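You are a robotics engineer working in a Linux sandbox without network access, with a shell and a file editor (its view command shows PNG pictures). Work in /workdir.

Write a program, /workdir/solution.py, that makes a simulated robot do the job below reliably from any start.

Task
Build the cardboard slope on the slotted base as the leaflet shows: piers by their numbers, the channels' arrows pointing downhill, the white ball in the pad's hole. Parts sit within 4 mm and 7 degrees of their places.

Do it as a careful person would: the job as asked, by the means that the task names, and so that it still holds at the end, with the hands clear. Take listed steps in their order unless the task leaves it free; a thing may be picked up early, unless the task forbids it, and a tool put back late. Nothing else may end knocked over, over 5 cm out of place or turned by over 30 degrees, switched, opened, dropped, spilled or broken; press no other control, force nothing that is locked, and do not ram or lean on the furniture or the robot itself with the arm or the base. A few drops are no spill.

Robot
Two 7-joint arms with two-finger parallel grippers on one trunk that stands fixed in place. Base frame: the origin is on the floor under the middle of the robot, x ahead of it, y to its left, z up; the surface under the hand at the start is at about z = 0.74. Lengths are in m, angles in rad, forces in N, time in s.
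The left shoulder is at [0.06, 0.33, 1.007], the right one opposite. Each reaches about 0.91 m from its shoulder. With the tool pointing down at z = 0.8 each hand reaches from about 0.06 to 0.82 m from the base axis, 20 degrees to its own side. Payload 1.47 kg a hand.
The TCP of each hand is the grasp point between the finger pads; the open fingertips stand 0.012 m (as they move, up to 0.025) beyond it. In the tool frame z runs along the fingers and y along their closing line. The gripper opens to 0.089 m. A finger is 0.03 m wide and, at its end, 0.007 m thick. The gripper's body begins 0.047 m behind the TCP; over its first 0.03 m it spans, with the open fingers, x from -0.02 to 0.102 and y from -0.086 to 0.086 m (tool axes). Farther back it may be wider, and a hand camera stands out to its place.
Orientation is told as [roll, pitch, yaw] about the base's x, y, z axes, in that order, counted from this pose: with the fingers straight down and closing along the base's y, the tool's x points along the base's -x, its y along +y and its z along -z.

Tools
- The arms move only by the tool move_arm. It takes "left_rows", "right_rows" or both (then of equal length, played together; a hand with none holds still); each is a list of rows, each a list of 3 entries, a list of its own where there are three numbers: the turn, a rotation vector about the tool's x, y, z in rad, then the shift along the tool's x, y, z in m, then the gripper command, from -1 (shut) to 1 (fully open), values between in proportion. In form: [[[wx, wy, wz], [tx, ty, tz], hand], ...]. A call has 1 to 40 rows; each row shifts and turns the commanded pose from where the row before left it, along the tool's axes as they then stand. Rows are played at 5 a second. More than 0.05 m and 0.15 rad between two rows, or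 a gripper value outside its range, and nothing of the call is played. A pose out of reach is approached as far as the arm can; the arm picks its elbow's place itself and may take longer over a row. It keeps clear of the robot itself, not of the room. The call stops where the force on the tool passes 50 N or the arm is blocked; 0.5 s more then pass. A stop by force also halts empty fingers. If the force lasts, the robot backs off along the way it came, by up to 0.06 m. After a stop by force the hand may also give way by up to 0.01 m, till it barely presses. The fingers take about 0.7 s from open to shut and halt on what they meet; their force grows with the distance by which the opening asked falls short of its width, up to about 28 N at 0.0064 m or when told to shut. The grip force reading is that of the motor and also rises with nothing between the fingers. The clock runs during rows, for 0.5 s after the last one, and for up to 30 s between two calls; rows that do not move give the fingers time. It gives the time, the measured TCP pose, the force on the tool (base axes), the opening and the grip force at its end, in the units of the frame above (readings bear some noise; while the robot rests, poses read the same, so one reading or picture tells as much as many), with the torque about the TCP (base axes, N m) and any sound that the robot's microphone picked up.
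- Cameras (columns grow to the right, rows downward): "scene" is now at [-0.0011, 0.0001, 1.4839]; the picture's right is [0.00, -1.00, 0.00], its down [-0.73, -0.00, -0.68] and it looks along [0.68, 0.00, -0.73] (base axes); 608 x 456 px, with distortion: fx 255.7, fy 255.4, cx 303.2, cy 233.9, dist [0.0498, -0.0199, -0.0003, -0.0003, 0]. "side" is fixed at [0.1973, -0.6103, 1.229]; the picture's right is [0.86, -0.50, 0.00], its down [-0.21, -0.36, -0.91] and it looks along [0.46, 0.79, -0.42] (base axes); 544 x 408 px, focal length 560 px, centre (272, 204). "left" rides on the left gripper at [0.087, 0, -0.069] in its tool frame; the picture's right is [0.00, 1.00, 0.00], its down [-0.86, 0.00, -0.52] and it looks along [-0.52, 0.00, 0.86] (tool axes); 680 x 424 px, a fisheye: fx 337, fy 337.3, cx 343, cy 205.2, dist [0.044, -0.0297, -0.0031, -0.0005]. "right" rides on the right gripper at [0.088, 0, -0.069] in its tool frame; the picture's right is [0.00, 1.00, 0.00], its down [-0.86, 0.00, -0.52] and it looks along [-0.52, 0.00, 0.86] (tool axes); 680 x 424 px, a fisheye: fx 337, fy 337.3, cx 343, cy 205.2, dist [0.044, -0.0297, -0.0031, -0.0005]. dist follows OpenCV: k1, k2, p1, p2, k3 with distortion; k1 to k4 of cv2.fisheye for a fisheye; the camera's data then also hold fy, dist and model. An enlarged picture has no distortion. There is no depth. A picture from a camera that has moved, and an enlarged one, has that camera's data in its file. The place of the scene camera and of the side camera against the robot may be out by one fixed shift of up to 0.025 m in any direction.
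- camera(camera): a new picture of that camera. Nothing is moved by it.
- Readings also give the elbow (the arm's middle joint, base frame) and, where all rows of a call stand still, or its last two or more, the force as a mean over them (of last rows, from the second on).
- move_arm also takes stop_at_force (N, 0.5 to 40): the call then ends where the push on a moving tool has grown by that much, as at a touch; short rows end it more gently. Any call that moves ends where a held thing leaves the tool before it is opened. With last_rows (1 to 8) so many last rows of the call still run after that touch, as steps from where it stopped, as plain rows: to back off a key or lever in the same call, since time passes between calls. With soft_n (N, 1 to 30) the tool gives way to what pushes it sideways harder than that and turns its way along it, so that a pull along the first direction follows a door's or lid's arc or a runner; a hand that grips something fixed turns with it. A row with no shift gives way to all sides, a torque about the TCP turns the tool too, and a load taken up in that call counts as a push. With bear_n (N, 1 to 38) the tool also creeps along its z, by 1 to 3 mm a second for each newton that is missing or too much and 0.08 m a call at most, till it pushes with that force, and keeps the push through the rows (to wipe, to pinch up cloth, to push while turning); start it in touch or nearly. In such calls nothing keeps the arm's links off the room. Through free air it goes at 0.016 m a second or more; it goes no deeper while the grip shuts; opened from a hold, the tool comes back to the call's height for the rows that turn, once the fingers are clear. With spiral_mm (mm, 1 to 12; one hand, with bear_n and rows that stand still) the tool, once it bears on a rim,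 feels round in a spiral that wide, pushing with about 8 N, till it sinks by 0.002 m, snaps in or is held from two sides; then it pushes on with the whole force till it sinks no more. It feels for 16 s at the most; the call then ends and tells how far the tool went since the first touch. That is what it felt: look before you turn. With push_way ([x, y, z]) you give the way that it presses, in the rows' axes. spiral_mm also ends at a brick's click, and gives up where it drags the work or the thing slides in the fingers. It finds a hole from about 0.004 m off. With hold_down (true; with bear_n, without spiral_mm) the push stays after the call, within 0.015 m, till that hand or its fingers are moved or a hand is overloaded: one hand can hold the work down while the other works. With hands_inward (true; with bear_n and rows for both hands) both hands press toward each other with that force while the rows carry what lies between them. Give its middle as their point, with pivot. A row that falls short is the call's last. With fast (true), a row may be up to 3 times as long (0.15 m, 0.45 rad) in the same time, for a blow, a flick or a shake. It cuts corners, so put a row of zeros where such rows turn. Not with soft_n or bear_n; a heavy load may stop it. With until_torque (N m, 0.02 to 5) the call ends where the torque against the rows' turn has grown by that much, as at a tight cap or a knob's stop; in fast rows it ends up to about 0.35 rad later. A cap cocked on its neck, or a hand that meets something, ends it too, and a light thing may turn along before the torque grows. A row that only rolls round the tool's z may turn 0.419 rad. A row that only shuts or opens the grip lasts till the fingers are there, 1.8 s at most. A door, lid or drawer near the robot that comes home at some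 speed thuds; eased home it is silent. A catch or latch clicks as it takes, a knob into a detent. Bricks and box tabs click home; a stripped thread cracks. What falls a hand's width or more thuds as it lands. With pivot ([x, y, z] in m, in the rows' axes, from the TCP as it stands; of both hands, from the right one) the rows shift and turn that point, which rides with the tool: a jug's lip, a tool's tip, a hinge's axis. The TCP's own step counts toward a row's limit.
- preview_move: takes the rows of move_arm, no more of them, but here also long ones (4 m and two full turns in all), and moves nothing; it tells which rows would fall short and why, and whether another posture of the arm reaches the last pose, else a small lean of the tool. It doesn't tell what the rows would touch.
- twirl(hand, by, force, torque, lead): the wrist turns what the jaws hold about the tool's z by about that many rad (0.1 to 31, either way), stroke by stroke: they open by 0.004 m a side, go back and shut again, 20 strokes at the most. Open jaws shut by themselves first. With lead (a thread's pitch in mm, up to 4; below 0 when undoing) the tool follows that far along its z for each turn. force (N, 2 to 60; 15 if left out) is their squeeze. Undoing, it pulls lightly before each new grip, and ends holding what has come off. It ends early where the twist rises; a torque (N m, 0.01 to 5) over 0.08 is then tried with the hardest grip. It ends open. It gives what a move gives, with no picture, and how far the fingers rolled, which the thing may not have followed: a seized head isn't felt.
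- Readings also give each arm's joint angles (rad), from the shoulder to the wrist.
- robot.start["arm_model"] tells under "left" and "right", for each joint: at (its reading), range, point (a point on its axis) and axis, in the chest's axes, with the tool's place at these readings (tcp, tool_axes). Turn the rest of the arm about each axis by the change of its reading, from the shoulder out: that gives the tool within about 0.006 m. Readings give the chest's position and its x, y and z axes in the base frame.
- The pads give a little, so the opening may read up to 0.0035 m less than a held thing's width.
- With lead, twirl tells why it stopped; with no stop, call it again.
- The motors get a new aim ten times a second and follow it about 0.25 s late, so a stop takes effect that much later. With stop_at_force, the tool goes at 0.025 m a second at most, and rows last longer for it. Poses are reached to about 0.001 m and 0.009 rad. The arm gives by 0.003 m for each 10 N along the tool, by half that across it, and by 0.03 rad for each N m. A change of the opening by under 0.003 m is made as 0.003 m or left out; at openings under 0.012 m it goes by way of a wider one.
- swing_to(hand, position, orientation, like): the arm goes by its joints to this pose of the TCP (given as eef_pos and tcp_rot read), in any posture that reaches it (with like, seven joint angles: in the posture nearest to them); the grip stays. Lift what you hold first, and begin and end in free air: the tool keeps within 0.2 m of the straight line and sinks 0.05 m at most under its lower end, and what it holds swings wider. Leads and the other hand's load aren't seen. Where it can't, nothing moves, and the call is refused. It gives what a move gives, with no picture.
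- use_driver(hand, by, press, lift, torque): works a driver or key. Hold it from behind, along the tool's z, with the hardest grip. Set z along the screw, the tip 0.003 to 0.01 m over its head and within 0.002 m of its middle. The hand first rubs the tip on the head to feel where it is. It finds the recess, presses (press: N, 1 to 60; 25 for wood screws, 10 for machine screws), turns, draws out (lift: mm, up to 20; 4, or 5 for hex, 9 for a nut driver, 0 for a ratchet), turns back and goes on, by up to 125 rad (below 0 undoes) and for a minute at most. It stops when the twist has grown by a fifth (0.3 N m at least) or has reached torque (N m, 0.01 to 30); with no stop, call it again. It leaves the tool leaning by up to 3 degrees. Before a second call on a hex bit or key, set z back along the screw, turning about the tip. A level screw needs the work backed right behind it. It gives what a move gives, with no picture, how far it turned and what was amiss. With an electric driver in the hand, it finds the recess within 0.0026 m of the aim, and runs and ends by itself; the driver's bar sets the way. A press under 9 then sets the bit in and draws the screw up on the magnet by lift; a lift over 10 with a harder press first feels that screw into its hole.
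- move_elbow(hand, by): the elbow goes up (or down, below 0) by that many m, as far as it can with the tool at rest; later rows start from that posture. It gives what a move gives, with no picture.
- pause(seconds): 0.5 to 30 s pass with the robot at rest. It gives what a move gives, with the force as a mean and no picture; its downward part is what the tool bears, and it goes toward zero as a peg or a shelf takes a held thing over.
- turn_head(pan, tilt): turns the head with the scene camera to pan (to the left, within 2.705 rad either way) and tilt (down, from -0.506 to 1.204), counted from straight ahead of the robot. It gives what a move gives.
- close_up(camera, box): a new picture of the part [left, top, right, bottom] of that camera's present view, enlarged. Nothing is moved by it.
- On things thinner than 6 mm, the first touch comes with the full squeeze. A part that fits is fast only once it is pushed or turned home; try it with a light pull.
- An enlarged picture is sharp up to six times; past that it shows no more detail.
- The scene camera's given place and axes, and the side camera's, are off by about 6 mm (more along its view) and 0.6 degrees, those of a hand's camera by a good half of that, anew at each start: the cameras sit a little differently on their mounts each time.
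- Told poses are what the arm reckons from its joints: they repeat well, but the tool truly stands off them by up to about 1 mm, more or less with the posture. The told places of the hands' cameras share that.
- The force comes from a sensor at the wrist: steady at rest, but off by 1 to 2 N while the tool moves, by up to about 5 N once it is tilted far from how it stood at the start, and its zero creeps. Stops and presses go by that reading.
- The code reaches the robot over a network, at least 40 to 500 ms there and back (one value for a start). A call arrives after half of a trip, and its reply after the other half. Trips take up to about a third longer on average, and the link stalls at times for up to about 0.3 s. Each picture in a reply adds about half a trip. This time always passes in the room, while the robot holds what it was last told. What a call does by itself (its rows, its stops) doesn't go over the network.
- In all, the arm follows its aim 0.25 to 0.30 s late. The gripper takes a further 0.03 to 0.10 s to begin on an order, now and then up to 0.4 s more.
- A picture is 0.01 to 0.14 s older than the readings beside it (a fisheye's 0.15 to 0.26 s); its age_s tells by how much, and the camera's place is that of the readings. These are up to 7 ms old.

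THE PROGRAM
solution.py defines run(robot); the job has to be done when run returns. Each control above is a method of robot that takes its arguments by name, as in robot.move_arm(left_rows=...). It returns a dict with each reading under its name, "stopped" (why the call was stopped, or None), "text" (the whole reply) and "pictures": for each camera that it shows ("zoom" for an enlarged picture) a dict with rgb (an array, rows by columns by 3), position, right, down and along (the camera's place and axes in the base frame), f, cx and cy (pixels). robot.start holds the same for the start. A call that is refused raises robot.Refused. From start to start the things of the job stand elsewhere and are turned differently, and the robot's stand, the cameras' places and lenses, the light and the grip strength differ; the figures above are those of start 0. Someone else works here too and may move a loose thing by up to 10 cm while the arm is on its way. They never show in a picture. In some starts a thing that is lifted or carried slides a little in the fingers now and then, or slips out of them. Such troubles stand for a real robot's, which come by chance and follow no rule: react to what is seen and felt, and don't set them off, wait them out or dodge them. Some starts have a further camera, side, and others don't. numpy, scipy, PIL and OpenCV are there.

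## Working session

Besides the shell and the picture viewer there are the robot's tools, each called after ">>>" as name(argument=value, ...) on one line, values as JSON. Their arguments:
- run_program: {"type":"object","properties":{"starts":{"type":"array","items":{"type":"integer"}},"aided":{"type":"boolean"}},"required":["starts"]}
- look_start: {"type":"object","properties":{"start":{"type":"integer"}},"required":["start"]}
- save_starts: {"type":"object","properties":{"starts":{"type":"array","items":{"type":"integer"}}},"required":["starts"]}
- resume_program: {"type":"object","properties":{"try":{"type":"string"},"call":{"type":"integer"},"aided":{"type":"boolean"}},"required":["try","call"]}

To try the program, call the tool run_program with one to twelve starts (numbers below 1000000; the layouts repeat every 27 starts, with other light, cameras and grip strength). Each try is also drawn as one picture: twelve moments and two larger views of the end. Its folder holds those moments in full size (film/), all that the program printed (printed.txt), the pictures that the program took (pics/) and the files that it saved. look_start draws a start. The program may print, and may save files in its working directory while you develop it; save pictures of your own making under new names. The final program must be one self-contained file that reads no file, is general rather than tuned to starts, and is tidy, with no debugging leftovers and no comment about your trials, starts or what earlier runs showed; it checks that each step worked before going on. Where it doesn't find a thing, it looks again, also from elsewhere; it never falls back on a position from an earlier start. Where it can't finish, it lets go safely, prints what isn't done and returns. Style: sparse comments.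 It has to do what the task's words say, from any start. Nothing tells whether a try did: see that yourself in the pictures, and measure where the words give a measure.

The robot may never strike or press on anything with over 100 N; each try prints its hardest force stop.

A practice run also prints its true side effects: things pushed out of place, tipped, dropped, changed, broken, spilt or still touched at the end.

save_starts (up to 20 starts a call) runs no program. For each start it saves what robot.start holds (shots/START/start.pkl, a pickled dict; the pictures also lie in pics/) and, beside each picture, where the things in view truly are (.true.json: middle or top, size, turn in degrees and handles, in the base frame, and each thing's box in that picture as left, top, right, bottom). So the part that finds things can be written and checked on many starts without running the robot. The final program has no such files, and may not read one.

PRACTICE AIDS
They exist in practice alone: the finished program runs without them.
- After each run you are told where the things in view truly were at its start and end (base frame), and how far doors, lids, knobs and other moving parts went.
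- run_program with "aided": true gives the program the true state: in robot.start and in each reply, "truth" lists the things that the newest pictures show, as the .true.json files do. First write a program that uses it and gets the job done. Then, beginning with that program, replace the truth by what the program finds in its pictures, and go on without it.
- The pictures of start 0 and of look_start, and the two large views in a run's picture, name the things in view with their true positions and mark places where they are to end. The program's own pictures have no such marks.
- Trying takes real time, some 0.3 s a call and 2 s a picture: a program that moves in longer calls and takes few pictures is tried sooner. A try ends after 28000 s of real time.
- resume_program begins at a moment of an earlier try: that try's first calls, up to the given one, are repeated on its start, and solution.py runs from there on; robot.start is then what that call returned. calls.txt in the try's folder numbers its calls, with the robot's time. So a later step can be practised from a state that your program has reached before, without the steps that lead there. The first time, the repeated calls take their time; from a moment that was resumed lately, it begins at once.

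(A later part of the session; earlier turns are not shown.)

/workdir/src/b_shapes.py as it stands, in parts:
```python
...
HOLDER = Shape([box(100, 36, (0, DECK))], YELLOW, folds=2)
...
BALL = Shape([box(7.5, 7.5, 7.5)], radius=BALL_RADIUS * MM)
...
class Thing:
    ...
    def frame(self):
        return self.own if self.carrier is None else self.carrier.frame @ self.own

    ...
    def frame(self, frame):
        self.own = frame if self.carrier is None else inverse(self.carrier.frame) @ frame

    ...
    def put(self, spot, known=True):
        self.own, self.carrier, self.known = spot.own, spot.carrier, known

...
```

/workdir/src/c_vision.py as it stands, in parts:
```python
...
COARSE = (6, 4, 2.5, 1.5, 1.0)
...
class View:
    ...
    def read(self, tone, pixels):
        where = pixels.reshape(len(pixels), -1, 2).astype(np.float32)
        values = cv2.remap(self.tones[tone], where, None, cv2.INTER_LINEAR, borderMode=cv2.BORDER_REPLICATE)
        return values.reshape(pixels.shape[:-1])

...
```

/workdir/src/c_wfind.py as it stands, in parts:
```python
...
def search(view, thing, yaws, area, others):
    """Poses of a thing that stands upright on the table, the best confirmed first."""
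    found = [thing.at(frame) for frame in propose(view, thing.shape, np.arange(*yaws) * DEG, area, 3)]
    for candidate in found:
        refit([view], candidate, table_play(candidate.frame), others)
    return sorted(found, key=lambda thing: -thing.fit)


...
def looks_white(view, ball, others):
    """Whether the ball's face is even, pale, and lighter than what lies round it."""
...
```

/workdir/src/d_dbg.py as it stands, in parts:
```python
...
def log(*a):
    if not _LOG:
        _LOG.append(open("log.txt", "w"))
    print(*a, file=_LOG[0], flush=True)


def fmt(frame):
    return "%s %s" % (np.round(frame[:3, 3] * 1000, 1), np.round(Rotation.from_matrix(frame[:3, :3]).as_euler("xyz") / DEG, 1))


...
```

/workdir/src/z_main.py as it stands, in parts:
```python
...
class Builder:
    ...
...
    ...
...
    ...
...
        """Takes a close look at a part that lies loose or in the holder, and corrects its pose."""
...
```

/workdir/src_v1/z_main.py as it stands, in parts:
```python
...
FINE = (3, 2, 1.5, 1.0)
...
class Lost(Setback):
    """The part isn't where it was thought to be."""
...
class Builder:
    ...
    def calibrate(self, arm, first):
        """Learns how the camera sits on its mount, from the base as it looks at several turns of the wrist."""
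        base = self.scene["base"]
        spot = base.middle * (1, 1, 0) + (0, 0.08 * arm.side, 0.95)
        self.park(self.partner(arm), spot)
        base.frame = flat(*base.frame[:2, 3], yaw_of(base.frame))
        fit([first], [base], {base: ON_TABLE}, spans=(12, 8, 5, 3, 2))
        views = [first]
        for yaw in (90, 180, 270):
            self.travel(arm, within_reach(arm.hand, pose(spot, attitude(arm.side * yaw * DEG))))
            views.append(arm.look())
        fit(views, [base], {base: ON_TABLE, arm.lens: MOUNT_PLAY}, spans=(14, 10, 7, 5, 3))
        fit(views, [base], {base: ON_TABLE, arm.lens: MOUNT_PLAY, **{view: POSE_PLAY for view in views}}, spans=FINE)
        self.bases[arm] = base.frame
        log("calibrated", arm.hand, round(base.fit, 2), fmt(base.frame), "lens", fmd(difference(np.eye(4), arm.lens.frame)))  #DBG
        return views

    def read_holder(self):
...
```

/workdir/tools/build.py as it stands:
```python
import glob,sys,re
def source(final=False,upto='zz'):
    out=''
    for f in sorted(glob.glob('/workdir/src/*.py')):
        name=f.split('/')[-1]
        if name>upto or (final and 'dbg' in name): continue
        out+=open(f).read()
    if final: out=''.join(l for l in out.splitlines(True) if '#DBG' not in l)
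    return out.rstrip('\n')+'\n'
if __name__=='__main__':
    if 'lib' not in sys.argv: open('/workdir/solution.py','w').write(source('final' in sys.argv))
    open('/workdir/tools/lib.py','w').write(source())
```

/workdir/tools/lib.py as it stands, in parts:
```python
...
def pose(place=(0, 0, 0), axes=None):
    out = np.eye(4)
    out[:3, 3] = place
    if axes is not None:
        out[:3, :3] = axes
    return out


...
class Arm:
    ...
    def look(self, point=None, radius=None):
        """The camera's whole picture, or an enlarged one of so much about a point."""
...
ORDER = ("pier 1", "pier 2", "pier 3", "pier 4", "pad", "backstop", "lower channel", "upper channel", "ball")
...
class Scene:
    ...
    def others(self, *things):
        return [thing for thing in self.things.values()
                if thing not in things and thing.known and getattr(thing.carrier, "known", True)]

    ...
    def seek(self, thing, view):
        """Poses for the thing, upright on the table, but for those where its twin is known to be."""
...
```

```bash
        """Takes a part that was found nearly in a slot, in its seat or flat on the table to be just there."""
        for spot in [self.seat(part)] + self.slots(part):
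            if part.is_at(spot):
                part.put(spot)
                return
        axes, middle = part.frame[:3, :3], part.middle
        upright = np.abs(axes[2]).argmax()
        tilt = np.cross(axes[:, upright] * np.sign(axes[2, upright]), UP)
        height = TABLE + (part.shape.high - part.shape.middle)[upright]
        if np.linalg.norm(tilt) < 4 * DEG and middle[2] < height + 3 * MM:
            part.frame = pose((*middle[:2], height), rot(tilt) @ axes) @ pose(-part.shape.middle)

    def clearings(self, part, obstacles):
        """Poses for the part on the table beside the base, those with the most room first."""
        lying = pose(axes=rot((0, 90 * DEG * (part.name in CARDS), 0))) @ pose(-part.shape.middle)
        lying = shifted(lying, -UP * lowest(lying, part.shape.boxes))
        places = carry(self["base"].frame, list(itertools.product((-0.2, -0.1, 0, 0.1, 0.2), (-0.11, 0.11), (0,))))
        frames = [flat(x, y, yaw * DEG) @ lying for x, y, _ in places for yaw in range(0, 360, 45)]
        rooms = [obstacles.gaps(frame, part.shape.boxes, 0.05)[:-1].min() - 0.02 * abs(frame[1, 3]) for frame in frames]
        return [part.at(frames[k]) for k in np.argsort(rooms)[::-1][:32] if rooms[k] > 0.008]

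    def plan(self, part, failed):
        """The next transfer of a part: to its seat, or to a spot from which it is easier to take there."""
        obstacles, seated = self.obstacles(part), {self.seat(part): 0}
        direct = best_plan(part, seated, obstacles, failed)
        if direct and direct.cost < 36:
            return direct
        free = [slot for slot in self.slots(part) if obstacles.gaps(shifted(slot.frame, UP * 0.02), part.shape.boxes).min() > 0.004]
        onward = {spot: best_plan(spot, seated, obstacles, limit=36) for spot in free + self.clearings(part, obstacles)}
        stages = {spot: 15 + plan.cost for spot, plan in onward.items() if plan}
        staged = stages and best_plan(part, stages, obstacles, failed, direct.cost if direct else np.inf)
        return staged or direct

    def name_channels(self):
        """Swaps the two loose channels if each is then handier for its place."""
        pair = self["lower channel"], self["upper channel"]

        def cost(channel, part):
            plan = best_plan(channel, {self.seat(part): 0}, self.obstacles(channel, *pair[:part is pair[1]], part))
            return plan.cost if plan else 100

        if sum(map(cost, pair[::-1], pair)) < sum(map(cost, pair, pair)):
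            pair[0].own, pair[1].own = pair[1].own, pair[0].own


E
cat > src/z_main.py <<'E'
CRUISE = TABLE + 0.128
OUTLOOKS = (("right", 0.55, -0.2), ("left", 0.55, 0.2), ("right", 0.6, -0.38), ("right", 0.44, -0.1), ("left", 0.44, 0.15),
            ("right", 0.44, -0.42))


def outlook(arm, x, y):
    """A pose from which the hand's camera has a wide view of the table."""
    return pose((x, y, 1.08), attitude(azimuth(arm.hand, (x, y)) + arm.side * 20 * DEG, (0, -5 * DEG)))


class Builder:
    def __init__(self, robot):
        self.rig = Rig(robot)
        self.left, self.right = self.rig.arms
        self.scene = Scene()
        self.bases = {}

    def arm(self, hand):
        return self.left if hand == "left" else self.right

    def partner(self, arm):
        return self.left if arm is self.right else self.right

    # Getting about

    def raised(self, arm, frame):
        low = min(lowest(frame @ own, boxes) for own, boxes in arm.load())
        return within_reach(arm.hand, shifted(frame, UP * max(CRUISE - low, 0)))

    def travel(self, arm, goal):
        """Goes up, over and down to the goal, by a way that is clear of what stands on the table."""
        obstacles, load = self.scene.obstacles(arm.part), arm.load()

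        def clearance(frames):
            return min(obstacles.gaps(frame @ own, boxes, 0.02).min() for frame in frames for own, boxes in load)

        up, over = self.raised(arm, arm.aim), self.raised(arm, goal)
        needed = min(0.015, clearance([up, over]) - 2 * MM)
        for pulls in sorted(itertools.product((0, 0.05, 0.12), repeat=2), key=sum):
            way = [up] + [shifted(frame, (-pull, 0, 0)) for frame, pull in zip((up, over), pulls)] + [over, goal]
            if clearance(path(arm.hand, way[1], way[2], 0.02, 0.15)) >= needed:
                break
        arm.go(*(frame for before, frame in zip([arm.aim] + way, way) if not np.allclose(before, frame, atol=1e-4)))

    def park(self, arm, *places):
        """Puts an idle hand on its own side of these places, with its camera turned to them."""
        wanted = max(arm.side * place[1] for place in places) + 0.38
        y = np.clip(wanted, 0.1, 0.34 if arm is self.left else 0.56)
        x = np.clip(0.55 - (wanted - y), 0.44, 0.55)
        goal = pose((x, arm.side * y, 1.05), attitude(-arm.side * 90 * DEG, (-arm.side * 15 * DEG, 0)))
        if np.abs(difference(arm.aim, goal)).max() > 0.04:
            self.travel(arm, goal)
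        joints = arm.reading("joint angles")
        if abs(joints[2]) > 0.7:
            log("NOTE unwind", arm.hand, joints)  #DBG
            arm.swing(goal, joints[6])

    def open_up(self, arm):
        """Takes an empty hand up and opens it, so that its camera has a free view."""
        if arm.opening < WIDEST:
            arm.go(self.raised(arm, arm.aim))
            arm.opening = WIDEST

    # Finding things

    def survey(self):
        scene = self.scene
        for arm in (self.right, self.left):
            arm.step(UP * max(1.1 - arm.aim[2, 3], 0))
        for arm in (self.right, self.left):
            arm.swing(outlook(arm, 0.55, 0.2 * arm.side), -2.8 * arm.side)
        views = {arm: arm.look() for arm in self.rig.arms}
        for name, arm in (("base", self.left), ("leaflet 1", self.right), ("leaflet 2", self.right), ("holder", self.left)):
            if not self.spot(arm, scene[name], views[arm]):
                self.find(scene[name])
        self.calibrate(self.right, views[self.right])
        self.travel(self.right, outlook(self.right, 0.55, -0.2))
        views[self.right] = self.right.look()
        for name in ("pad", "lower channel", "upper channel", "ball"):
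            self.spot(self.right, scene[name], views[self.right])
        self.calibrate(self.left, views[self.left])
        self.read_holder()
        for name in ("pad", "lower channel", "upper channel", "ball"):
            if not scene[name].known:
                self.find(scene[name])
        scene.clutter = clutter_map(views.values(), scene.others())

    def calibrate(self, arm, first):
        """Learns how the camera sits on its mount, from the base as it looks at several turns of the wrist."""
        base = self.scene["base"]
        spot = base.middle * (1, 1, 0) + (0, 0.08 * arm.side, 0.95)
        self.park(self.partner(arm), spot)
        base.frame = flat(*base.frame[:2, 3], yaw_of(base.frame))
        fit([first], [base], {base: ON_TABLE}, spans=(12, 8, 5, 3, 2))
        views = [first]
        for yaw in (90, 180, 270):
            self.travel(arm, within_reach(arm.hand, pose(spot, attitude(arm.side * yaw * DEG))))
            views.append(arm.look())
        free = {base: ON_TABLE, arm.lens: MOUNT_PLAY}
        fit(views, [base], free, spans=(14, 10, 7, 5, 3))
        fit(views, [base], {**free, **dict.fromkeys(views, POSE_PLAY)}, spans=FINE)
        self.bases[arm] = base.frame
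        log("calibrated", arm.hand, round(base.fit, 2), fmt(base.frame), "lens", fmd(difference(np.eye(4), arm.lens.frame)))  #DBG

    def read_holder(self):
        """Tells the cards in the holder apart, from above both of its ends."""
        scene, arm, views = self.scene, self.left, []
        holder = scene["holder"]
        for along in (-0.06, 0.06):
            x, y, z = carry(holder.frame, (along, 0, 0.2))
            self.travel(arm, within_reach(arm.hand, pose((x - 0.1, min(y, 0.36), z), attitude(np.pi, (0, -25 * DEG)))))
            views.append(arm.look(holder.middle + UP * 0.04, 0.13))
        holder.frame = flat(*holder.frame[:2, 3], yaw_of(holder.frame))
        fit(views, [holder], {holder: ON_TABLE, views[1]: POSE_PLAY}, scene.others(), (12, 8, 5) + FINE)
        for card in sort_cards(views, holder):
            scene[card.name].put(card)
        free = {holder: play((3, 3, 0), (0, 0, 2)), views[1]: POSE_PLAY}
        fit(views, [holder] + scene.riders(holder), free, scene.others(), FINE)
        log("holder", round(holder.fit, 2), fmt(holder.frame), versus(holder), [c.name[-1] + " %.2f" % c.fit for c in scene.riders(holder)])  #DBG

    def spot(self, arm, thing, view):
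        """Looks for a thing in a wide picture; a part is confirmed by a close look."""
        for found in self.scene.seek(thing, view):
            log("seek", thing.name, round(found.fit, 2), fmt(found.frame))  #DBG
            if thing.name not in ORDER or self.confirm(arm, found) and (
                    thing.shape is not BALL or found.fit > 0.75):
                turns = thing.shape.turns if thing.shape is HOLDER else [np.eye(4)]
                found.own = max((found.own @ turn for turn in turns), key=lambda frame: np.trace(frame.T @ thing.frame))
                thing.put(found)
                return True
        return False

    def find(self, thing):
        """Searches for a thing from one outlook after another, starting near where it was last."""
        scene, last, visited = self.scene, thing.middle, []
        log("FIND", thing.name, np.round(last * 1000))  #DBG
        for arm in self.rig.arms:
            self.open_up(arm)
        for hand, x, y in sorted(OUTLOOKS, key=lambda place: np.linalg.norm(last[:2] - (0.12, 0) - place[1:])):
            arm = self.arm(hand)
            self.park(self.partner(arm), (x, y))
            self.travel(arm, outlook(arm, x, y))
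            view = arm.look()
            keep_state("outlook", [view], scene.others(), thing)  #DBG
            if self.spot(arm, thing, view):
                return
            for point in [last] + stray_spots(view, scene.others(), last)[:2] if thing.shape.tone == RED else []:
                if all(np.linalg.norm((point - other)[:2]) > 0.06 for other in visited) and len(visited) < 4:
                    visited.append(point)
                    if self.look_round(thing, point):
                        return
        raise Stuck(f"the {thing.name} can't be found")

    def look_round(self, part, point):
        """Searches from three sides for a cardboard part that may lie anyhow near the point."""
        scene, views = self.scene, []
        base, holder = scene["base"], scene["holder"]
        point = np.r_[point[:2], TABLE + 0.02]
        arm = self.left if point[1] > 0.03 else self.right
        self.park(self.partner(arm), point)
        for yaw in (azimuth(arm.hand, point) + arm.side * 35 * DEG, 90 * DEG * arm.side, 270 * DEG * arm.side):
            place = np.clip(point + 0.06 * attitude(yaw)[:, 0], (0.44, -0.6, 0.97), (0.66, 0.35, 0.97))
            self.travel(arm, within_reach(arm.hand, pose(place, attitude(yaw))))
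            views.append(arm.look(point, 0.15))
        base.frame = self.bases.get(arm, base.frame)
        free = {holder: play((8, 8, 1), (0, 0, 5)), **dict.fromkeys(views, POSE_PLAY)}
        fit(views, [base, holder] + scene.riders(base) + scene.riders(holder), free, scene.others())
        keep_state("fallen", views, scene.others(), part, point)  #DBG
        found = search_fallen(views, part, scene.others(), point, [scene.seat(part).frame, part.frame])[0]
        log("  fallen", part.name, round(found.fit, 2), fmt(found.frame), versus(found, True))  #DBG
        if found.fit > 0.35:
            part.put(found)
            scene.rest(part)
        return part.known

    def confirm(self, arm, part, spans=COARSE):
        """Takes a close look at a part that lies loose or in the holder, and corrects its pose."""
        scene, holder = self.scene, self.scene["holder"]
        before = part.frame  #DBG
        if part.carrier is holder:
            view = arm.look(part.middle, 0.1)
            free = {holder: play((5, 5, 1), (0, 0, 3)), part: play((0.2, 0.4, 0), (0.2, 0.5, 0.3))}
            fit([view], [holder] + scene.riders(holder), free, scene.others(), spans)
            holder.known = holder.fit > 0.5
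            sure = holder.known
            log("  holder fit", round(holder.fit, 2), versus(holder))  #DBG
        else:
            view = arm.look(part.middle, 0.03 + np.linalg.norm(part.shape.high - part.shape.middle))
            level = np.abs(part.frame[2, :3]).max() > 0.9995 and lowest(part.frame, part.shape.boxes) < TABLE + 2.5 * MM
            slack = play((5, 5, 0), 0) if part.shape is BALL else table_play(part.frame) if level else play(3, 1)
            refit([view], part, slack, scene.others(), spans)
            sure = part.known = part.fit > (0.5 if part.shape is BALL else 0.7 if level and part.name not in CARDS else 0.25)
        keep_state("confirm", [view], scene.others(), part)  #DBG
        log("  confirm", part.name, round(part.fit, 2), fmd(difference(before, part.frame)), versus(part))  #DBG
        return sure

    def inspect(self, arm, part, goal, span):
        """Fits the base or the holder, and the part that is at or over its goal there, to fresh pictures."""
        scene, carrier = self.scene, goal.carrier
        free = {carrier: play((3, 3, 1), (0, 0, 1))}
        if carrier.shape is BASE:
            carrier.frame, free[carrier] = self.bases[arm], play((1.2, 1.2, 0.5), (0, 0, 0.1))
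        before = part.own, carrier.frame  #DBG
        views = [arm.look(goal.middle, 0.1 if part.shape is CHANNEL else 0.08)]
        if part.name in CARDS:
            views.append(self.partner(arm).look(goal.middle, 0.09))
            free[views[1]] = play(2, 0.2)
        keep_state("inspect", views, scene.others(), part)  #DBG
        built = [carrier] + [thing for thing in scene.riders(carrier) if thing is not part]
        fit(views, built, free, scene.others(), (4,) + FINE)
        free[part] = play(3, 0 if part.shape is BALL else 3)
        free.update({scene[name]: play((0.2, 0.3, 0), (0, 0.7, 0)) for name in PIERS_UNDER.get(part.name, ())})
        own = part.own
        fit(views, built + [part], free, scene.others(), (span,) + FINE)
        if part.fit < 0.5 and part is arm.part:
            log("NOTE poor fit in hand", part.name, round(part.fit, 2))  #DBG
            other = part.at(own, arm)
            fit(views, [other], {other: 3 * free[part]}, scene.others(), (16, 11, 7, 5) + FINE)
            if other.fit > part.fit + 0.1:
                part.own, part.fit = other.own, other.fit
        log("  inspect", part.name, "base %.2f" % carrier.fit, fmd(difference(before[1], carrier.frame)), "part %.2f" % part.fit, fmd(difference(before[0], part.own)), "dev", fmd(part.offset(goal)), versus(part))  #DBG

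    # Handling parts

    def pick(self, arm, part, grip):
        arm.go(self.raised(arm, arm.aim))
        arm.opening = grip.opening
        self.travel(arm, self.raised(arm, part.frame @ grip.tool))
        if not self.confirm(arm, part):
            raise Lost(f"the {part.name} isn't where it was")
        closing = (part.frame @ grip.tool)[:3, 1]
        top = carry(part.frame, part.shape.corners)[..., 2].max()
        away = UP - closing * closing[2]
        away *= (top + 0.008 - lowest(part.frame @ grip.tool, gripper_boxes(grip.opening))) / away[2]
        arm.go(shifted(part.frame @ grip.tool, away), shift=0.005, stop_at_force=6)
        if not self.confirm(arm, part, FINE):
            raise Lost(f"the {part.name} isn't where it was")
        arm.settle(shifted(part.frame @ grip.tool, away), (0, 0, fingertip(grip.opening)))
        stopped = arm.step(away * ((part.frame @ grip.tool)[2, 3] - arm.frame[2, 3]) / away[2], shift=0.003, stop_at_force=5)
        miss = difference(grip.tool, inverse(part.frame) @ arm.frame)
        log("  at grip", fmd(miss), stopped or "")  #DBG
        if np.linalg.norm(miss[:3]) < 5 * MM:
            arm.grip(grip.width - 5 * MM)
        if not arm.grips_something or abs(arm.width - grip.width) > 2.8 * MM:
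            part.known = False
            arm.grip(grip.opening)
            raise Setback(f"the fingers missed the {part.name}")
        arm.part = part
        part.put(part.at(inverse(nudged(grip.held, miss * (1, 0, 1, 0, 1, 0))), arm))
        arm.step(UP * 0.018, shift=0.004)
        maybe_drop(self, arm, part)  #DBG

    def insert(self, arm, goal):
        """Lowers the held part into its goal on the base or the holder, lets go and checks that it stays there."""
        part = arm.part
        entry = {CHANNEL: NOTCH, PAD: 5, BALL: 3}.get(part.shape, DECK - SLOT_FLOOR) * MM

        def over(height):
            return shifted(goal.frame @ inverse(part.own), UP * (entry + height))

        self.travel(arm, over(0.016))
        for _ in range(3):
            self.inspect(arm, part, goal, 7)
            arm.move(over(0.004), shift=0.004, stop_at_force=5)
            self.inspect(arm, part, goal, 3)
            arm.settle(over(0.003), part.own[:3, 3])
            log("  ready", fmd(part.offset(goal)))  #DBG
            arm.step(-UP * (entry + 0.006), shift=0.001, stop_at_force=4)
            log("  down", fmd(part.offset(goal)))  #DBG
            if part.offset(goal)[2] < (3 if part.shape is BALL else 1.5) * MM:
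                break
            if part.shape is not BALL:
                arm.step(UP * 0.0015)
                arm.move(arm.aim, bear_n=7, spiral_mm=3, push_way=(-arm.aim[2, :3]).tolist())
                log("  SPIRAL", fmd(part.offset(goal)))  #DBG
            self.inspect(arm, part, goal, 5)
            if part.offset(goal)[2] < 2 * MM:
                break
            arm.step(UP * (entry + 0.012 - part.offset(goal)[2]), shift=0.004)
        else:
            raise Setback(f"the {part.name} won't go in")
        arm.release(goal)
        arm.step(UP * 0.035, shift=0.007)
        self.inspect(arm, part, goal, 4)
        if part.fit < 0.35 or not part.is_at(goal):
            part.known = False
            raise Lost(f"the {part.name} didn't stay in its place")
        part.put(goal)

    def set_down(self, arm, spot, known=True):
        """Takes the held part over a spot, lowers it till it touches and lets go."""
        try:
            self.travel(arm, shifted(spot.frame @ inverse(arm.part.own), UP * 0.025))
        finally:
            if arm.part:
                arm.step(UP * (TABLE - 0.01 - lowest(arm.part.frame, arm.part.shape.boxes)), shift=0.003, stop_at_force=4)
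                arm.release(spot, known)

    def transfer(self, part, failed):
        plan = self.scene.plan(part, failed)
        if plan is None:
            raise Stuck(f"there is no way to grip the {part.name}")
        arm, origin = self.arm(plan.hand), part.at(part.own, part.carrier)
        log("==", part.name, plan.hand, "cost %.1f" % plan.cost, "grip", fmt(plan.grip.tool), "open %.0f" % (plan.grip.opening * 1000), "to", getattr(plan.goal.carrier, "name", "table"), fmt(plan.goal.frame))  #DBG
        self.open_up(self.partner(arm))
        self.park(self.partner(arm), part.middle, plan.goal.middle)
        try:
            self.pick(arm, part, plan.grip)
            if plan.goal.carrier:
                self.insert(arm, plan.goal)
            else:
                self.set_down(arm, plan.goal)
        except Setback as setback:
            if not isinstance(setback, Lost):
                failed.append((plan.hand, origin.frame @ plan.grip.tool))
            if arm.part:
                self.set_down(arm, origin, known=False)
            raise

    def install(self, part):
        scene, failed, trouble = self.scene, [], None
        for _ in range(10):
            try:
                for thing in (part.carrier, part):
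                    if thing and not thing.known:
                        self.find(thing)
                if scene.in_place(part):
                    return
                self.transfer(part, failed)
            except Setback as setback:
                log("SETBACK", part.name, setback)  #DBG
                trouble = setback
        if not scene.in_place(part):
            raise Stuck(trouble)

    def build(self):
        self.survey()
        for name in ORDER:
            if name == "lower channel":
                self.scene.name_channels()
            try:  #DBG
                self.install(self.scene[name])
            except Stuck as reason:  #DBG
                log("STUCK", name, reason)  #DBG

    def withdraw(self):
        for arm in self.rig.arms:
            self.open_up(arm)
            self.park(arm, self.scene["base"].middle)


def run(robot):
    builder = Builder(robot)
    try:
        builder.build()
    except (Stuck, Setback) as reason:
        log("STUCK", reason)  #DBG
        print("Not done:", ", ".join(name for name in ORDER if not builder.scene.in_place(builder.scene[name])), "-", reason)
    builder.withdraw()
E
python - <<'E'
s=open('/workdir/src/d_dbg.py').read()
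a=s.index('def keep_state'); b=s.index('def log_call')
s=s[:a]+'''def keep_state(tag, views, things, part=None, point=None):
    things = list(things) + [part] * (part is not None and part not in things)
    pickle.dump((tag, [v.number for v in views], [(t.name, t.frame, getattr(t.carrier, "name", getattr(t.carrier, "hand", None))) for t in things]), open("s%03d.pkl" % views[0].number, "wb"))
    if tag in ("fallen", "outlook"):
        pickle.dump((part.name, point, _TRUTH[0], [v.frame for v in views]), open("%s%03d.pkl" % (tag[0], views[0].number), "wb"))


def versus(thing, full=False):
    word = {"pi": "pier", "ba": "backstop", "lo": "channel", "up": "channel", "pa": "pad", "ho": "holder"}[thing.name[:2]] if thing.name not in ("ball", "base") else {"ball": "white ball", "base": "base"}[thing.name]
    rows = [t for t in _TRUTH[0] or [] if word in t["name"] and "centre" in t and ("holder" in t["name"]) == (word == "holder")]
    if thing.name in CARDS:
        rows = [t for t in rows if abs(max(t["size"]) * 1000 - max(HEIGHTS[thing.name], 52)) < 0.5]
    if not rows:
        return ""
    t = min(rows, key=lambda t: np.linalg.norm(thing.middle - t["centre"]))
    return "vs truth %s" % np.round((thing.middle - t["centre"]) * 1000, 1) + (" %s" % {k: v for k, v in t.items() if k in ("centre", "yaw", "tilt", "foot_top_z")} if full else "")


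DROPS = {}


def maybe_drop(builder, arm, part):
    if part.name in DROPS:
        seed = int(abs(builder.rig.robot.start["left_eef_pos"][1]) * 1e5) + len(DROPS)
        r = np.random.default_rng(seed)
        low, high = DROPS.pop(part.name)
        h = r.uniform(low, high)
        arm.go(within_reach(arm.hand, shifted(arm.aim, UP * h)))
        if h > 0.06:
            arm.step(np.r_[-r.uniform(0, 0.1), r.uniform(-0.05, 0.05), 0])
        log("NOTE test drop", part.name, round(h, 3))
        arm.grip(arm.width + 4 * MM)


'''+s[b:]
open('/workdir/src/d_dbg.py','w').write(s)
E
python tools/build.py && cat > tools/t6.py <<'E'
from sv import *
import time
def layout(s):
    T=survey(s)[4]
    K,cl=pickle.load(open('/workdir/view/lay%d.pkl'%s,'rb')); K=dict(K)
    S=Scene()
    def put(n,f,c=None):
        S[n].put(S[n].at(f))
        if c: S[n].put(S[n].at(inverse(c.frame)@f,c))
    put('base',K['base']);put('leaflet 1',K['leaf0']);put('leaflet 2',K['leaf1'])
    def tf(t,z=TABLE): return flat(*t['centre'][:2],t['yaw']*DEG,z)
    ch=[]
    for t in sorted(T,key=lambda t:t['name']!='pier holder'):
        n=t['name']
        if n=='pier holder': put('holder',tf(t))
        if n in('card pier','card backstop'):
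            k=[k for k,h in HEIGHTS.items() if abs(h-t['size'][2]*1000)<.4][0]; put(k,tf(t,.746),S['holder'])
        if n=='card channel': ch.append(tf(t))
        if n=='target pad': put('pad',tf(t))
        if n=='white ball': put('ball',flat(*t['centre'][:2],0,.7495))
    ch.sort(key=lambda f:f[0,3])
    put('lower channel',ch[0]);put('upper channel',ch[1])
    keep=np.ones(len(cl),bool)
    for t in S.others(): keep&=box_distance(carry(inverse(t.frame),cl),t.shape.boxes)>.02
    S.clutter=cl[keep]
    return S
def run_plan(S,n,verbose=True):
    part=S[n]; out=''
    for k in range(4):
        p=S.plan(part,[])
        if not p: out+=n+' NONE '; break
        y,l=yaw_and_lean((part.frame@p.grip.tool)[:3,:3]); y2,l2=yaw_and_lean((p.goal.frame@p.grip.held)[:3,:3])
        out+='%s:%s%.0f w%.0f l%.0f/%.0f%s '%(n[0]+n[-1],p.hand[0].upper(),p.cost,p.grip.width*1000,np.linalg.norm(l)/DEG,np.linalg.norm(l2)/DEG,{'base':'','holder':'>H','table':'>T'}[getattr(p.goal.carrier,'name','table')])
        part.put(p.goal)
        if S.in_place(part): break
    part.put(S.seat(part))
    return out
if __name__=='__main__':
  for s in map(int,sys.argv[1:]):
    S=layout(s); t0=time.time(); print(s,end=' ')
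    for n in ORDER:
        if n=='lower channel': S.name_channels()
        print(run_plan(S,n),end='')
    print('%.1fs'%(time.time()-t0))
E
cd tools && python t6.py $(seq 0 26) 2>&1 | cut -c1-250
```

```text
0 p1:L0 w6 l0/0 p2:L0 w6 l0/0 p3:L1 w6 l0/0 p4:L2 w6 l0/0 pd:R1 w50 l0/0 bp:L1 w6 l0/0 ll:R0 w30 l0/8 ul:L25 w30 l18/8 bl:R5 w19 l12/0 3.1s
1 p1:L0 w6 l0/0 p2:L0 w6 l0/0 p3:L1 w6 l0/0 p4:L2 w6 l0/0 pd:R1 w50 l0/0 bp:L1 w6 l0/0 ll:R1 w30 l0/8 ul:L9 w30 l24/16 bl:R6 w19 l22/0 0.3s
2 p1:L0 w6 l0/1 p2:L0 w6 l0/1 p3:L1 w6 l0/1 p4:L2 w6 l0/1 pd:R1 w50 l0/1 bp:L2 w6 l10/10 ll:R1 w30 l0/9 ul:R5 w30 l16/25 bl:R5 w19 l12/1 0.5s
3 p1:L0 w6 l0/1 p2:L0 w6 l0/1 p3:L1 w6 l0/1 p4:L2 w6 l0/1 pd:R1 w50 l0/1 bp:L3 w6 l10/10 ll:R5 w30 l16/25 ul:R2 w30 l0/9 bl:R6 w19 l22/1 0.5s
4 p1:L1 w6 l10/10 p2:L0 w6 l0/0 p3:L5 w6 l10/10 p4:L4 w6 l0/0 pd:R1 w50 l0/0 bp:L6 w6 l20/20 ll:R3 w30 l8/16 ul:R0 w30 l0/8 bl:R12 w19 l52/0 0.6s
5 p1:L0 w6 l0/0 p2:L0 w6 l0/0 p3:L1 w6 l0/0 p4:L3 w6 l0/0 pd:R1 w50 l0/0 bp:L1 w6 l0/0 ll:R7 w30 l16/7 ul:R2 w30 l8/17 bl:R7 w19 l22/0 0.3s
6 p1:L0 w6 l0/0 p2:L0 w6 l0/0 p3:L1 w6 l0/0 p4:L2 w6 l0/0 pd:R1 w50 l0/0 bp:L2 w6 l10/10 ll:R4 w30 l0/8 ul:R1 w30 l0/8 bl:R3 w19 l0/0 0.9s
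7 p1:L1 w6 l10/10 p2:L0 w6 l0/0 p3:L4 w6 l10/10 p4:L2 w6 l0/0 pd:R1 w50 l0/0 bp:L2 w6 l10/10 ll:R2 w30 l0/8 ul:R0 w30 l0/8 bl:R3 w19 l0/0 0.8s
8 p1:L0 w6 l0/0 p2:L0 w6 l0/0 p3:L2 w6 l0/0 p4:L2 w6 l0/0 pd:R1 w50 l0/0 bp:L2 w6 l10/10 ll:R1 w30 l0/8 ul:R6 w30 l24/32 bl:R3 w19 l0/0 0.8s
9 p1:L0 w6 l0/0 p2:L0 w6 l0/0 p3:L1 w6 l0/0 p4:L3 w6 l0/0 pd:R1 w50 l0/0 bp:L1 w6 l0/0 ll:R0 w30 l0/9 ul:L7 w30 l24/15 bl:R5 w19 l12/0 0.5s
10 p1:L0 w6 l0/0 p2:L0 w6 l0/0 p3:L1 w6 l0/0 p4:L2 w6 l0/0 pd:R1 w50 l0/0 bp:L3 w6 l10/10 ll:R1 w30 l0/9 ul:R2 w30 l0/9 bl:R5 w19 l12/0 0.4s
11 p1:L0 w6 l0/0 p2:L0 w6 l0/0 p3:L1 w6 l0/0 p4:L3 w6 l0/0 pd:R1 w50 l0/0 bp:L3 w6 l10/10 ll:R4 w30 l8/16 ul:R1 w30 l0/8 bl:R7 w19 l22/0 0.3s
12 p1:L0 w6 l0/0 p2:L0 w6 l0/0 p3:L1 w6 l0/0 p4:L3 w6 l0/0 pd:R1 w50 l0/0 bp:L3 w6 l10/10 ll:R8 w30 l24/32 ul:R1 w30 l0/8 bl:R14 w19 l42/0 1.1s
13 p1:L0 w6 l0/0 p2:L0 w6 l0/0 p3:L1 w6 l0/0 p4:L2 w6 l0/0 pd:R1 w50 l0/0 bp:L2 w6 l10/10 ll:R3 w30 l8/16 ul:R0 w30 l0/8 bl:R3 w19 l0/0 0.7s
14 p1:L0 w6 l0/0 p2:L0 w6 l0/0 p3:L1 w6 l0/0 p4:L2 w6 l0/0 pd:R1 w50 l0/0 bp:L5 w6 l20/20 ll:R8 w30 l16/24 ul:R1 w30 l0/8 bl:R3 w19 l0/0 0.8s
15 p1:L0 w6 l0/0 p2:L0 w6 l0/0 p3:L1 w6 l0/0 p4:L2 w6 l0/0 pd:R1 w50 l0/0 bp:L1 w6 l0/0 ll:R1 w30 l0/9 ul:L8 w30 l24/15 bl:R6 w19 l22/0 0.4s
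16 p1:L0 w6 l0/0 p2:L0 w6 l0/0 p3:L1 w6 l0/0 p4:L2 w6 l0/0 pd:R1 w50 l0/0 bp:L2 w6 l10/10 ll:R0 w30 l0/9 ul:R7 w30 l8/17 bl:R6 w19 l22/0 0.5s
17 p1:L0 w6 l0/0 p2:L2 w6 l10/10 p3:L1 w6 l0/0 p4:L4 w6 l10/10 pd:R1 w50 l0/0 bp:L3 w6 l10/10 ll:R8 w30 l24/16 ul:R1 w30 l0/8 bl:R3 w19 l0/0 0.7s
18 p1:L0 w6 l0/0 p2:L0 w6 l0/0 p3:L1 w6 l0/0 p4:L2 w6 l0/0 pd:R1 w50 l0/0 bp:L1 w6 l0/0 ll:R0 w30 l0/8 ul:R5 w30 l16/24 bl:R12 w19 l42/0 0.3s
19 p1:L0 w6 l0/0 p2:L0 w6 l0/0 p3:L1 w6 l0/0 p4:L2 w6 l0/0 pd:R1 w50 l0/0 bp:L1 w6 l0/0 ll:R3 w30 l8/16 ul:L4 w30 l0/8 bl:R8 w19 l32/0 0.9s
20 p1:L1 w6 l0/0 p2:L0 w6 l0/0 p3:L4 w6 l10/10 p4:L5 w6 l10/10 pd:R1 w50 l0/0 bp:L8 w6 l35/35 ll:R25 w30 l18/8 ul:R0 w30 l0/8 bl:R3 w19 l0/0 1.0s
21 p1:L1 w6 l10/10 p2:L1 w6 l0/0 p3:R4 w6 l10/10 p4:L4 w6 l10/10 pd:R1 w50 l0/0 bp:R7 w6 l28/28 ll:R0 w30 l0/8 ul:R3 w30 l0/8 bl:R10 w19 l32/0 0.3s
22 p1:L0 w6 l0/1 p2:L0 w6 l0/1 p3:L1 w6 l0/1 p4:L2 w6 l0/1 pd:R1 w50 l0/1 bp:L2 w6 l10/10 ll:R1 w30 l0/9 ul:R2 w30 l0/9 bl:R8 w19 l22/1 0.3s
23 p1:L0 w6 l0/0 p2:L0 w6 l0/0 p3:L1 w6 l0/0 p4:L2 w6 l0/0 pd:R1 w50 l0/0 bp:L2 w6 l10/10 ll:R4 w30 l8/16 ul:R1 w30 l0/8 bl:R10 w19 l42/0 0.2s
24 p1:L0 w6 l0/0 p2:L0 w6 l0/0 p3:L1 w6 l0/0 p4:L3 w6 l0/0 pd:R1 w50 l0/0 bp:L3 w6 l10/10 ll:R1 w30 l0/8 ul:R2 w30 l8/16 ball NONE 4.1s
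25 p1:L0 w6 l0/0 p2:L0 w6 l0/0 p3:L1 w6 l0/0 p4:L2 w6 l0/0 pd:R1 w50 l0/0 bp:L1 w6 l0/0 ll:L0 w30 l0/8 ul:L4 w30 l0/8 bl:R6 w19 l22/0 1.2s
26 p1:L1 w6 l0/0 p2:L0 w6 l0/0 p3:L4 w6 l10/10 p4:L5 w6 l10/10 pd:R1 w50 l0/0 bp:L20 w52 l40/40 ll:R0 w30 l0/8 ul:R28 w30 l25/8 bl:R4 w19 l0/0 1.0s
```

```bash
cd /workdir && python - <<'E'
s=open('src/z_main.py').read()
a=s.index('    def spot('); b=s.index('    def find(')
s=s[:a]+'''    def spot(self, arm, thing, view):
        """Looks for a thing in a wide picture; a part is confirmed by a close look."""
        for found in self.scene.seek(thing, view):
            log("seek", thing.name, round(found.fit, 2), fmt(found.frame))  #DBG
            if thing.name in ORDER:
                close = self.confirm(arm, found)
                if not found.known or thing.shape is BALL and (found.fit < 0.75 or not looks_white(close, found, self.scene.others())):
                    continue
            if thing.shape is HOLDER:
                found.own = max(found.own @ HOLDER.turns, key=lambda frame: frame[:3, 0] @ thing.frame[:3, 0])
            thing.put(found)
            return True
        return False

'''+s[b:]
s=s.replace('''            holder.known = holder.fit > 0.5
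            sure = holder.known
''','''            holder.known = holder.fit > 0.5
''').replace('sure = part.known = part.fit','part.known = part.fit').replace('        return sure\n','        return view\n')
s=s.replace('''"""Takes a close look at a part that lies loose or in the holder, and corrects its pose."""''','''"""Takes a close look at a part that lies loose or in the holder; it is then known better, or not at all."""''')
s=s.replace('''        if not self.confirm(arm, part):
            raise Lost(f"the {part.name} isn't where it was")
''','''        self.aim_at(arm, part, COARSE)
''').replace('''        if not self.confirm(arm, part, FINE):
            raise Lost(f"the {part.name} isn't where it was")
''','''        self.aim_at(arm, part, FINE)
''').replace('''    def pick(''','''    def aim_at(self, arm, part, spans):
        self.confirm(arm, part, spans)
        if part not in self.scene.others():
            raise Lost(f"the {part.name} isn't where it was")

    def pick(''')
open('src/z_main.py','w').write(s)
E
python tools/build.py; cat > tools/brief.py <<'E'
import sys,glob,re
for d in sorted(glob.glob('/workdir/runs/'+sys.argv[1]+'*'),key=lambda d:(d.split('_')[0],int(d.split('start')[-1]))):
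    print(d.split('/')[-1],end=': ')
    try: L=open(d+'/log.txt').read().splitlines()
    except Exception: print('no log'); continue
    t=''
    for l in L:
        m=re.match(r'    #(\d+) (\d+)s',l)
        if m: t='#%s %ss'%m.groups()
        if l.startswith('=='):
            w=l.split(' cost ')[0].split()[1:]; to=l.split(' to ')[1][0]; print(' %s%s:%s%s'%(w[0][:2],w[-2][-1] if w[-2][-1].isdigit() else '',w[-1][0].upper(),'' if to=='b' else '>'+to),end='')
        elif 'SPIRAL' in l: print('~',end='')
        elif l.startswith(('SETBACK','STUCK','NOTE','  fallen')): print('\n     ',t,re.sub(' +',' ',l.replace('; the commanded pose is now the measured one',''))[:230],end='\n    ')
        elif 'TEXT' in l and ('thud' in l or 'ound' in l or 'short' in l): print('\n     ',l.strip()[:140],end='\n    ')
        elif 'inspect' in l:
            m=re.search(r'part ([\d.]+) \[([^\]]*)\] \[([^\]]*)\]',l); v=[abs(float(x)) for x in m.group(2).split()]; a=[abs(float(x)) for x in m.group(3).split()]
            if float(m.group(1))<0.55 or max(v)>3.2 or max(a)>3.2: print(' <%s>'%re.sub(' +',' ',m.group(0)[5:]),end='')
    print('',t)
    p=open(d+'/printed.txt').read().strip()
    if p: print('   PRINTED',p[-600:])
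E
```

```text
(no output)
```

>>> run_program(starts=[0,4,26], aided=true)

```text
start 0: the program crashed; ended at 28 s after 9 calls; force stops 0; side effects: none; picture: runs/017_start0/film.png
truly, at the start (base frame, m): card pier middle [0.638, 0.217, 0.798], turned -92.0 degrees; card pier middle [0.643, 0.337, 0.79], turned -92.0 degrees; card pier middle [0.637, 0.177, 0.776], turned -92.0 degrees; card pier middle [0.641, 0.297, 0.769], turned -92.0 degrees; card backstop middle [0.64, 0.257, 0.776], turned -92.0 degrees; card channel middle [0.66, -0.055, 0.749], turned -97.0 degrees; card channel middle [0.736, 0.015, 0.749], turned -92.0 degrees; target pad middle [0.654, -0.199, 0.748], turned 31.0 degrees; white ball middle [0.773, -0.197, 0.749], turned -22.0 degrees; pier holder middle [0.64, 0.257, 0.749], turned -92.0 degrees; orange ball middle [0.532, -0.322, 0.755], turned 90.0 degrees; metal spacer middle [0.576, -0.298, 0.76], turned -90.0 degrees
truly, at the end (base frame, m): card pier middle [0.638, 0.217, 0.798], turned -92.0 degrees; card pier middle [0.643, 0.337, 0.79], turned -92.0 degrees; card pier middle [0.637, 0.177, 0.776], turned -92.0 degrees; card pier middle [0.641, 0.297, 0.769], turned -92.0 degrees; card backstop middle [0.64, 0.257, 0.776], turned -92.0 degrees; card channel middle [0.66, -0.055, 0.749], turned -97.0 degrees; card channel middle [0.736, 0.015, 0.749], turned -92.0 degrees; target pad middle [0.654, -0.199, 0.748], turned 31.0 degrees; white ball middle [0.773, -0.197, 0.749], turned -22.0 degrees; metal spacer middle [0.576, -0.298, 0.76], turned -90.0 degrees; metal spacer middle [0.624, -0.298, 0.76], turned -90.0 degrees; orange ball middle [0.532, -0.322, 0.755], turned 90.0 degrees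; metal spacer middle [0.576, -0.346, 0.76], turned -90.0 degrees; ball rest middle [0.724, -0.165, 0.745], turned -90.0 degrees; metal spacer middle [0.624, -0.346, 0.76], turned -90.0 degrees; pier holder middle [0.64, 0.257, 0.749], turned -92.0 degrees
Not done: pier 1, pier 2, pier 3, pier 4, pad, backstop, lower channel, upper channel, ball - the right arm fell short
Traceback (most recent call last):
  File "solution.py", line 1646, in run
    builder.withdraw()
    ~~~~~~~~~~~~~~~~^^
  File "solution.py", line 1636, in withdraw
    self.park(arm, self.scene["base"].middle)
    ~~~~~~~~~^^^^^^^^^^^^^^^^^^^^^^^^^^^^^^^^
  File "solution.py", line 1335, in park
    self.travel(arm, goal)
    ~~~~~~~~~~~^^^^^^^^^^^
  File "solution.py", line 1326, in travel
    arm.go(*(frame for before, frame in zip([arm.aim] + way, way) if not np.allclose(before, frame, atol=1e-4)))
    ~~~~~~^^^^^^^^^^^^^^^^^^^^^^^^^^^^^^^^^^^^^^^^^^^^^^^^^^^^^^^^^^^^^^^^^^^^^^^^^^^^^^^^^^^^^^^^^^^^^^^^^^^^^^
  File "solution.py", line 970, in go
    stopped = self.move(*goals, **options)
  File "solution.py", line 966, in move
    raise Setback(f"the {self.hand} arm fell short")
<run_path>.Setback: the right arm fell short

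start 4: the program crashed; ended at 26 s after 10 calls; force stops 0; side effects: none; picture: runs/017_start4/film.png
truly, at the start (base frame, m): card pier middle [0.717, 0.077, 0.798], turned -88.0 degrees; card pier middle [0.713, 0.197, 0.79], turned -88.0 degrees; card pier middle [0.718, 0.037, 0.776], turned -88.0 degrees; card pier middle [0.714, 0.157, 0.769], turned -88.0 degrees; card backstop middle [0.715, 0.117, 0.776], turned -88.0 degrees; card channel middle [0.659, -0.107, 0.749], turned -84.0 degrees; card channel middle [0.729, -0.141, 0.749], turned -91.0 degrees; target pad middle [0.616, -0.371, 0.748], turned 49.0 degrees; white ball middle [0.832, -0.322, 0.749], turned -143.0 degrees; ball rest middle [0.724, -0.315, 0.745], turned -90.0 degrees; metal spacer middle [0.576, -0.448, 0.76], turned -90.0 degrees; metal spacer middle [0.624, -0.448, 0.76], turned -90.0 degrees; orange ball middle [0.532, -0.472, 0.755], turned 90.0 degrees; catch dish middle [0.714, -0.435, 0.748], turned -90.0 degrees; metal spacer middle [0.576, -0.496, 0.76], turned -90.0 degrees; metal spacer middle [0.624, -0.496, 0.76], turned -90.0 degrees
truly, at the end (base frame, m): card pier middle [0.717, 0.077, 0.798], turned -88.0 degrees; card pier middle [0.713, 0.197, 0.79], turned -88.0 degrees; card pier middle [0.718, 0.037, 0.776], turned -88.0 degrees; card pier middle [0.714, 0.157, 0.769], turned -88.0 degrees; card backstop middle [0.715, 0.117, 0.776], turned -88.0 degrees; card channel middle [0.659, -0.107, 0.749], turned -84.0 degrees; card channel middle [0.729, -0.141, 0.749], turned -91.0 degrees; target pad middle [0.616, -0.371, 0.748], turned 49.0 degrees; white ball middle [0.832, -0.322, 0.749], turned -143.0 degrees; ball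 rest middle [0.724, -0.315, 0.745], turned -90.0 degrees; metal spacer middle [0.576, -0.448, 0.76], turned -90.0 degrees; metal spacer middle [0.624, -0.448, 0.76], turned -90.0 degrees; cardboard slope leaflet middle [0.885, -0.07, 0.873], turned -92.0 degrees; pier holder middle [0.715, 0.117, 0.749], turned -88.0 degrees; orange ball middle [0.532, -0.472, 0.755], turned 90.0 degrees; catch dish middle [0.714, -0.435, 0.748], turned -90.0 degrees
Not done: pier 1, pier 2, pier 3, pier 4, pad, backstop, lower channel, upper channel, ball - the right arm fell short
Traceback (most recent call last):
  File "solution.py", line 1646, in run
    builder.withdraw()
    ~~~~~~~~~~~~~~~~^^
  File "solution.py", line 1636, in withdraw
    self.park(arm, self.scene["base"].middle)
    ~~~~~~~~~^^^^^^^^^^^^^^^^^^^^^^^^^^^^^^^^
  File "solution.py", line 1335, in park
    self.travel(arm, goal)
    ~~~~~~~~~~~^^^^^^^^^^^
  File "solution.py", line 1326, in travel
    arm.go(*(frame for before, frame in zip([arm.aim] + way, way) if not np.allclose(before, frame, atol=1e-4)))
    ~~~~~~^^^^^^^^^^^^^^^^^^^^^^^^^^^^^^^^^^^^^^^^^^^^^^^^^^^^^^^^^^^^^^^^^^^^^^^^^^^^^^^^^^^^^^^^^^^^^^^^^^^^^^
  File "solution.py", line 970, in go
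    stopped = self.move(*goals, **options)
  File "solution.py", line 966, in move
    raise Setback(f"the {self.hand} arm fell short")
<run_path>.Setback: the right arm fell short

start 26: the program crashed; ended at 30 s after 10 calls; force stops 0; side effects: none; picture: runs/017_start26/film.png
truly, at the start (base frame, m): card pier middle [0.699, 0.104, 0.798], turned -78.0 degrees; card pier middle [0.674, 0.221, 0.79], turned -78.0 degrees; card pier middle [0.707, 0.064, 0.776], turned -78.0 degrees; card pier middle [0.682, 0.182, 0.769], turned -78.0 degrees; card backstop middle [0.691, 0.143, 0.776], turned -78.0 degrees; card channel middle [0.701, -0.228, 0.749], turned -72.0 degrees; card channel middle [0.814, -0.106, 0.749], turned -90.0 degrees; target pad middle [0.558, -0.309, 0.748], turned -140.0 degrees; white ball middle [0.73, -0.177, 0.749], turned -121.0 degrees; pier holder middle [0.691, 0.143, 0.749], turned -78.0 degrees
truly, at the end (base frame, m): card pier middle [0.699, 0.104, 0.798], turned -78.0 degrees; card pier middle [0.674, 0.221, 0.79], turned -78.0 degrees; card pier middle [0.707, 0.064, 0.776], turned -78.0 degrees; card pier middle [0.682, 0.182, 0.769], turned -78.0 degrees; card backstop middle [0.691, 0.143, 0.776], turned -78.0 degrees; card channel middle [0.701, -0.228, 0.749], turned -72.0 degrees; card channel middle [0.814, -0.106, 0.749], turned -90.0 degrees; target pad middle [0.558, -0.309, 0.748], turned -140.0 degrees; white ball middle [0.73, -0.177, 0.749], turned -121.0 degrees; pier holder middle [0.691, 0.143, 0.749], turned -78.0 degrees; metal spacer middle [0.626, -0.448, 0.76], turned -90.0 degrees; ball rest middle [0.798, -0.308, 0.745], turned -65.0 degrees; metal spacer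 middle [0.674, -0.448, 0.76], turned -90.0 degrees; orange ball middle [0.582, -0.472, 0.755], turned 90.0 degrees; metal spacer middle [0.626, -0.496, 0.76], turned -90.0 degrees; metal spacer middle [0.674, -0.496, 0.76], turned -90.0 degrees
Not done: pier 1, pier 2, pier 3, pier 4, pad, backstop, lower channel, upper channel, ball - the right arm fell short
Traceback (most recent call last):
  File "solution.py", line 1646, in run
    builder.withdraw()
    ~~~~~~~~~~~~~~~~^^
  File "solution.py", line 1636, in withdraw
    self.park(arm, self.scene["base"].middle)
    ~~~~~~~~~^^^^^^^^^^^^^^^^^^^^^^^^^^^^^^^^
  File "solution.py", line 1335, in park
    self.travel(arm, goal)
    ~~~~~~~~~~~^^^^^^^^^^^
  File "solution.py", line 1326, in travel
    arm.go(*(frame for before, frame in zip([arm.aim] + way, way) if not np.allclose(before, frame, atol=1e-4)))
    ~~~~~~^^^^^^^^^^^^^^^^^^^^^^^^^^^^^^^^^^^^^^^^^^^^^^^^^^^^^^^^^^^^^^^^^^^^^^^^^^^^^^^^^^^^^^^^^^^^^^^^^^^^^^
  File "solution.py", line 970, in go
    stopped = self.move(*goals, **options)
  File "solution.py", line 966, in move
    raise Setback(f"the {self.hand} arm fell short")
<run_path>.Setback: the right arm fell short
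```

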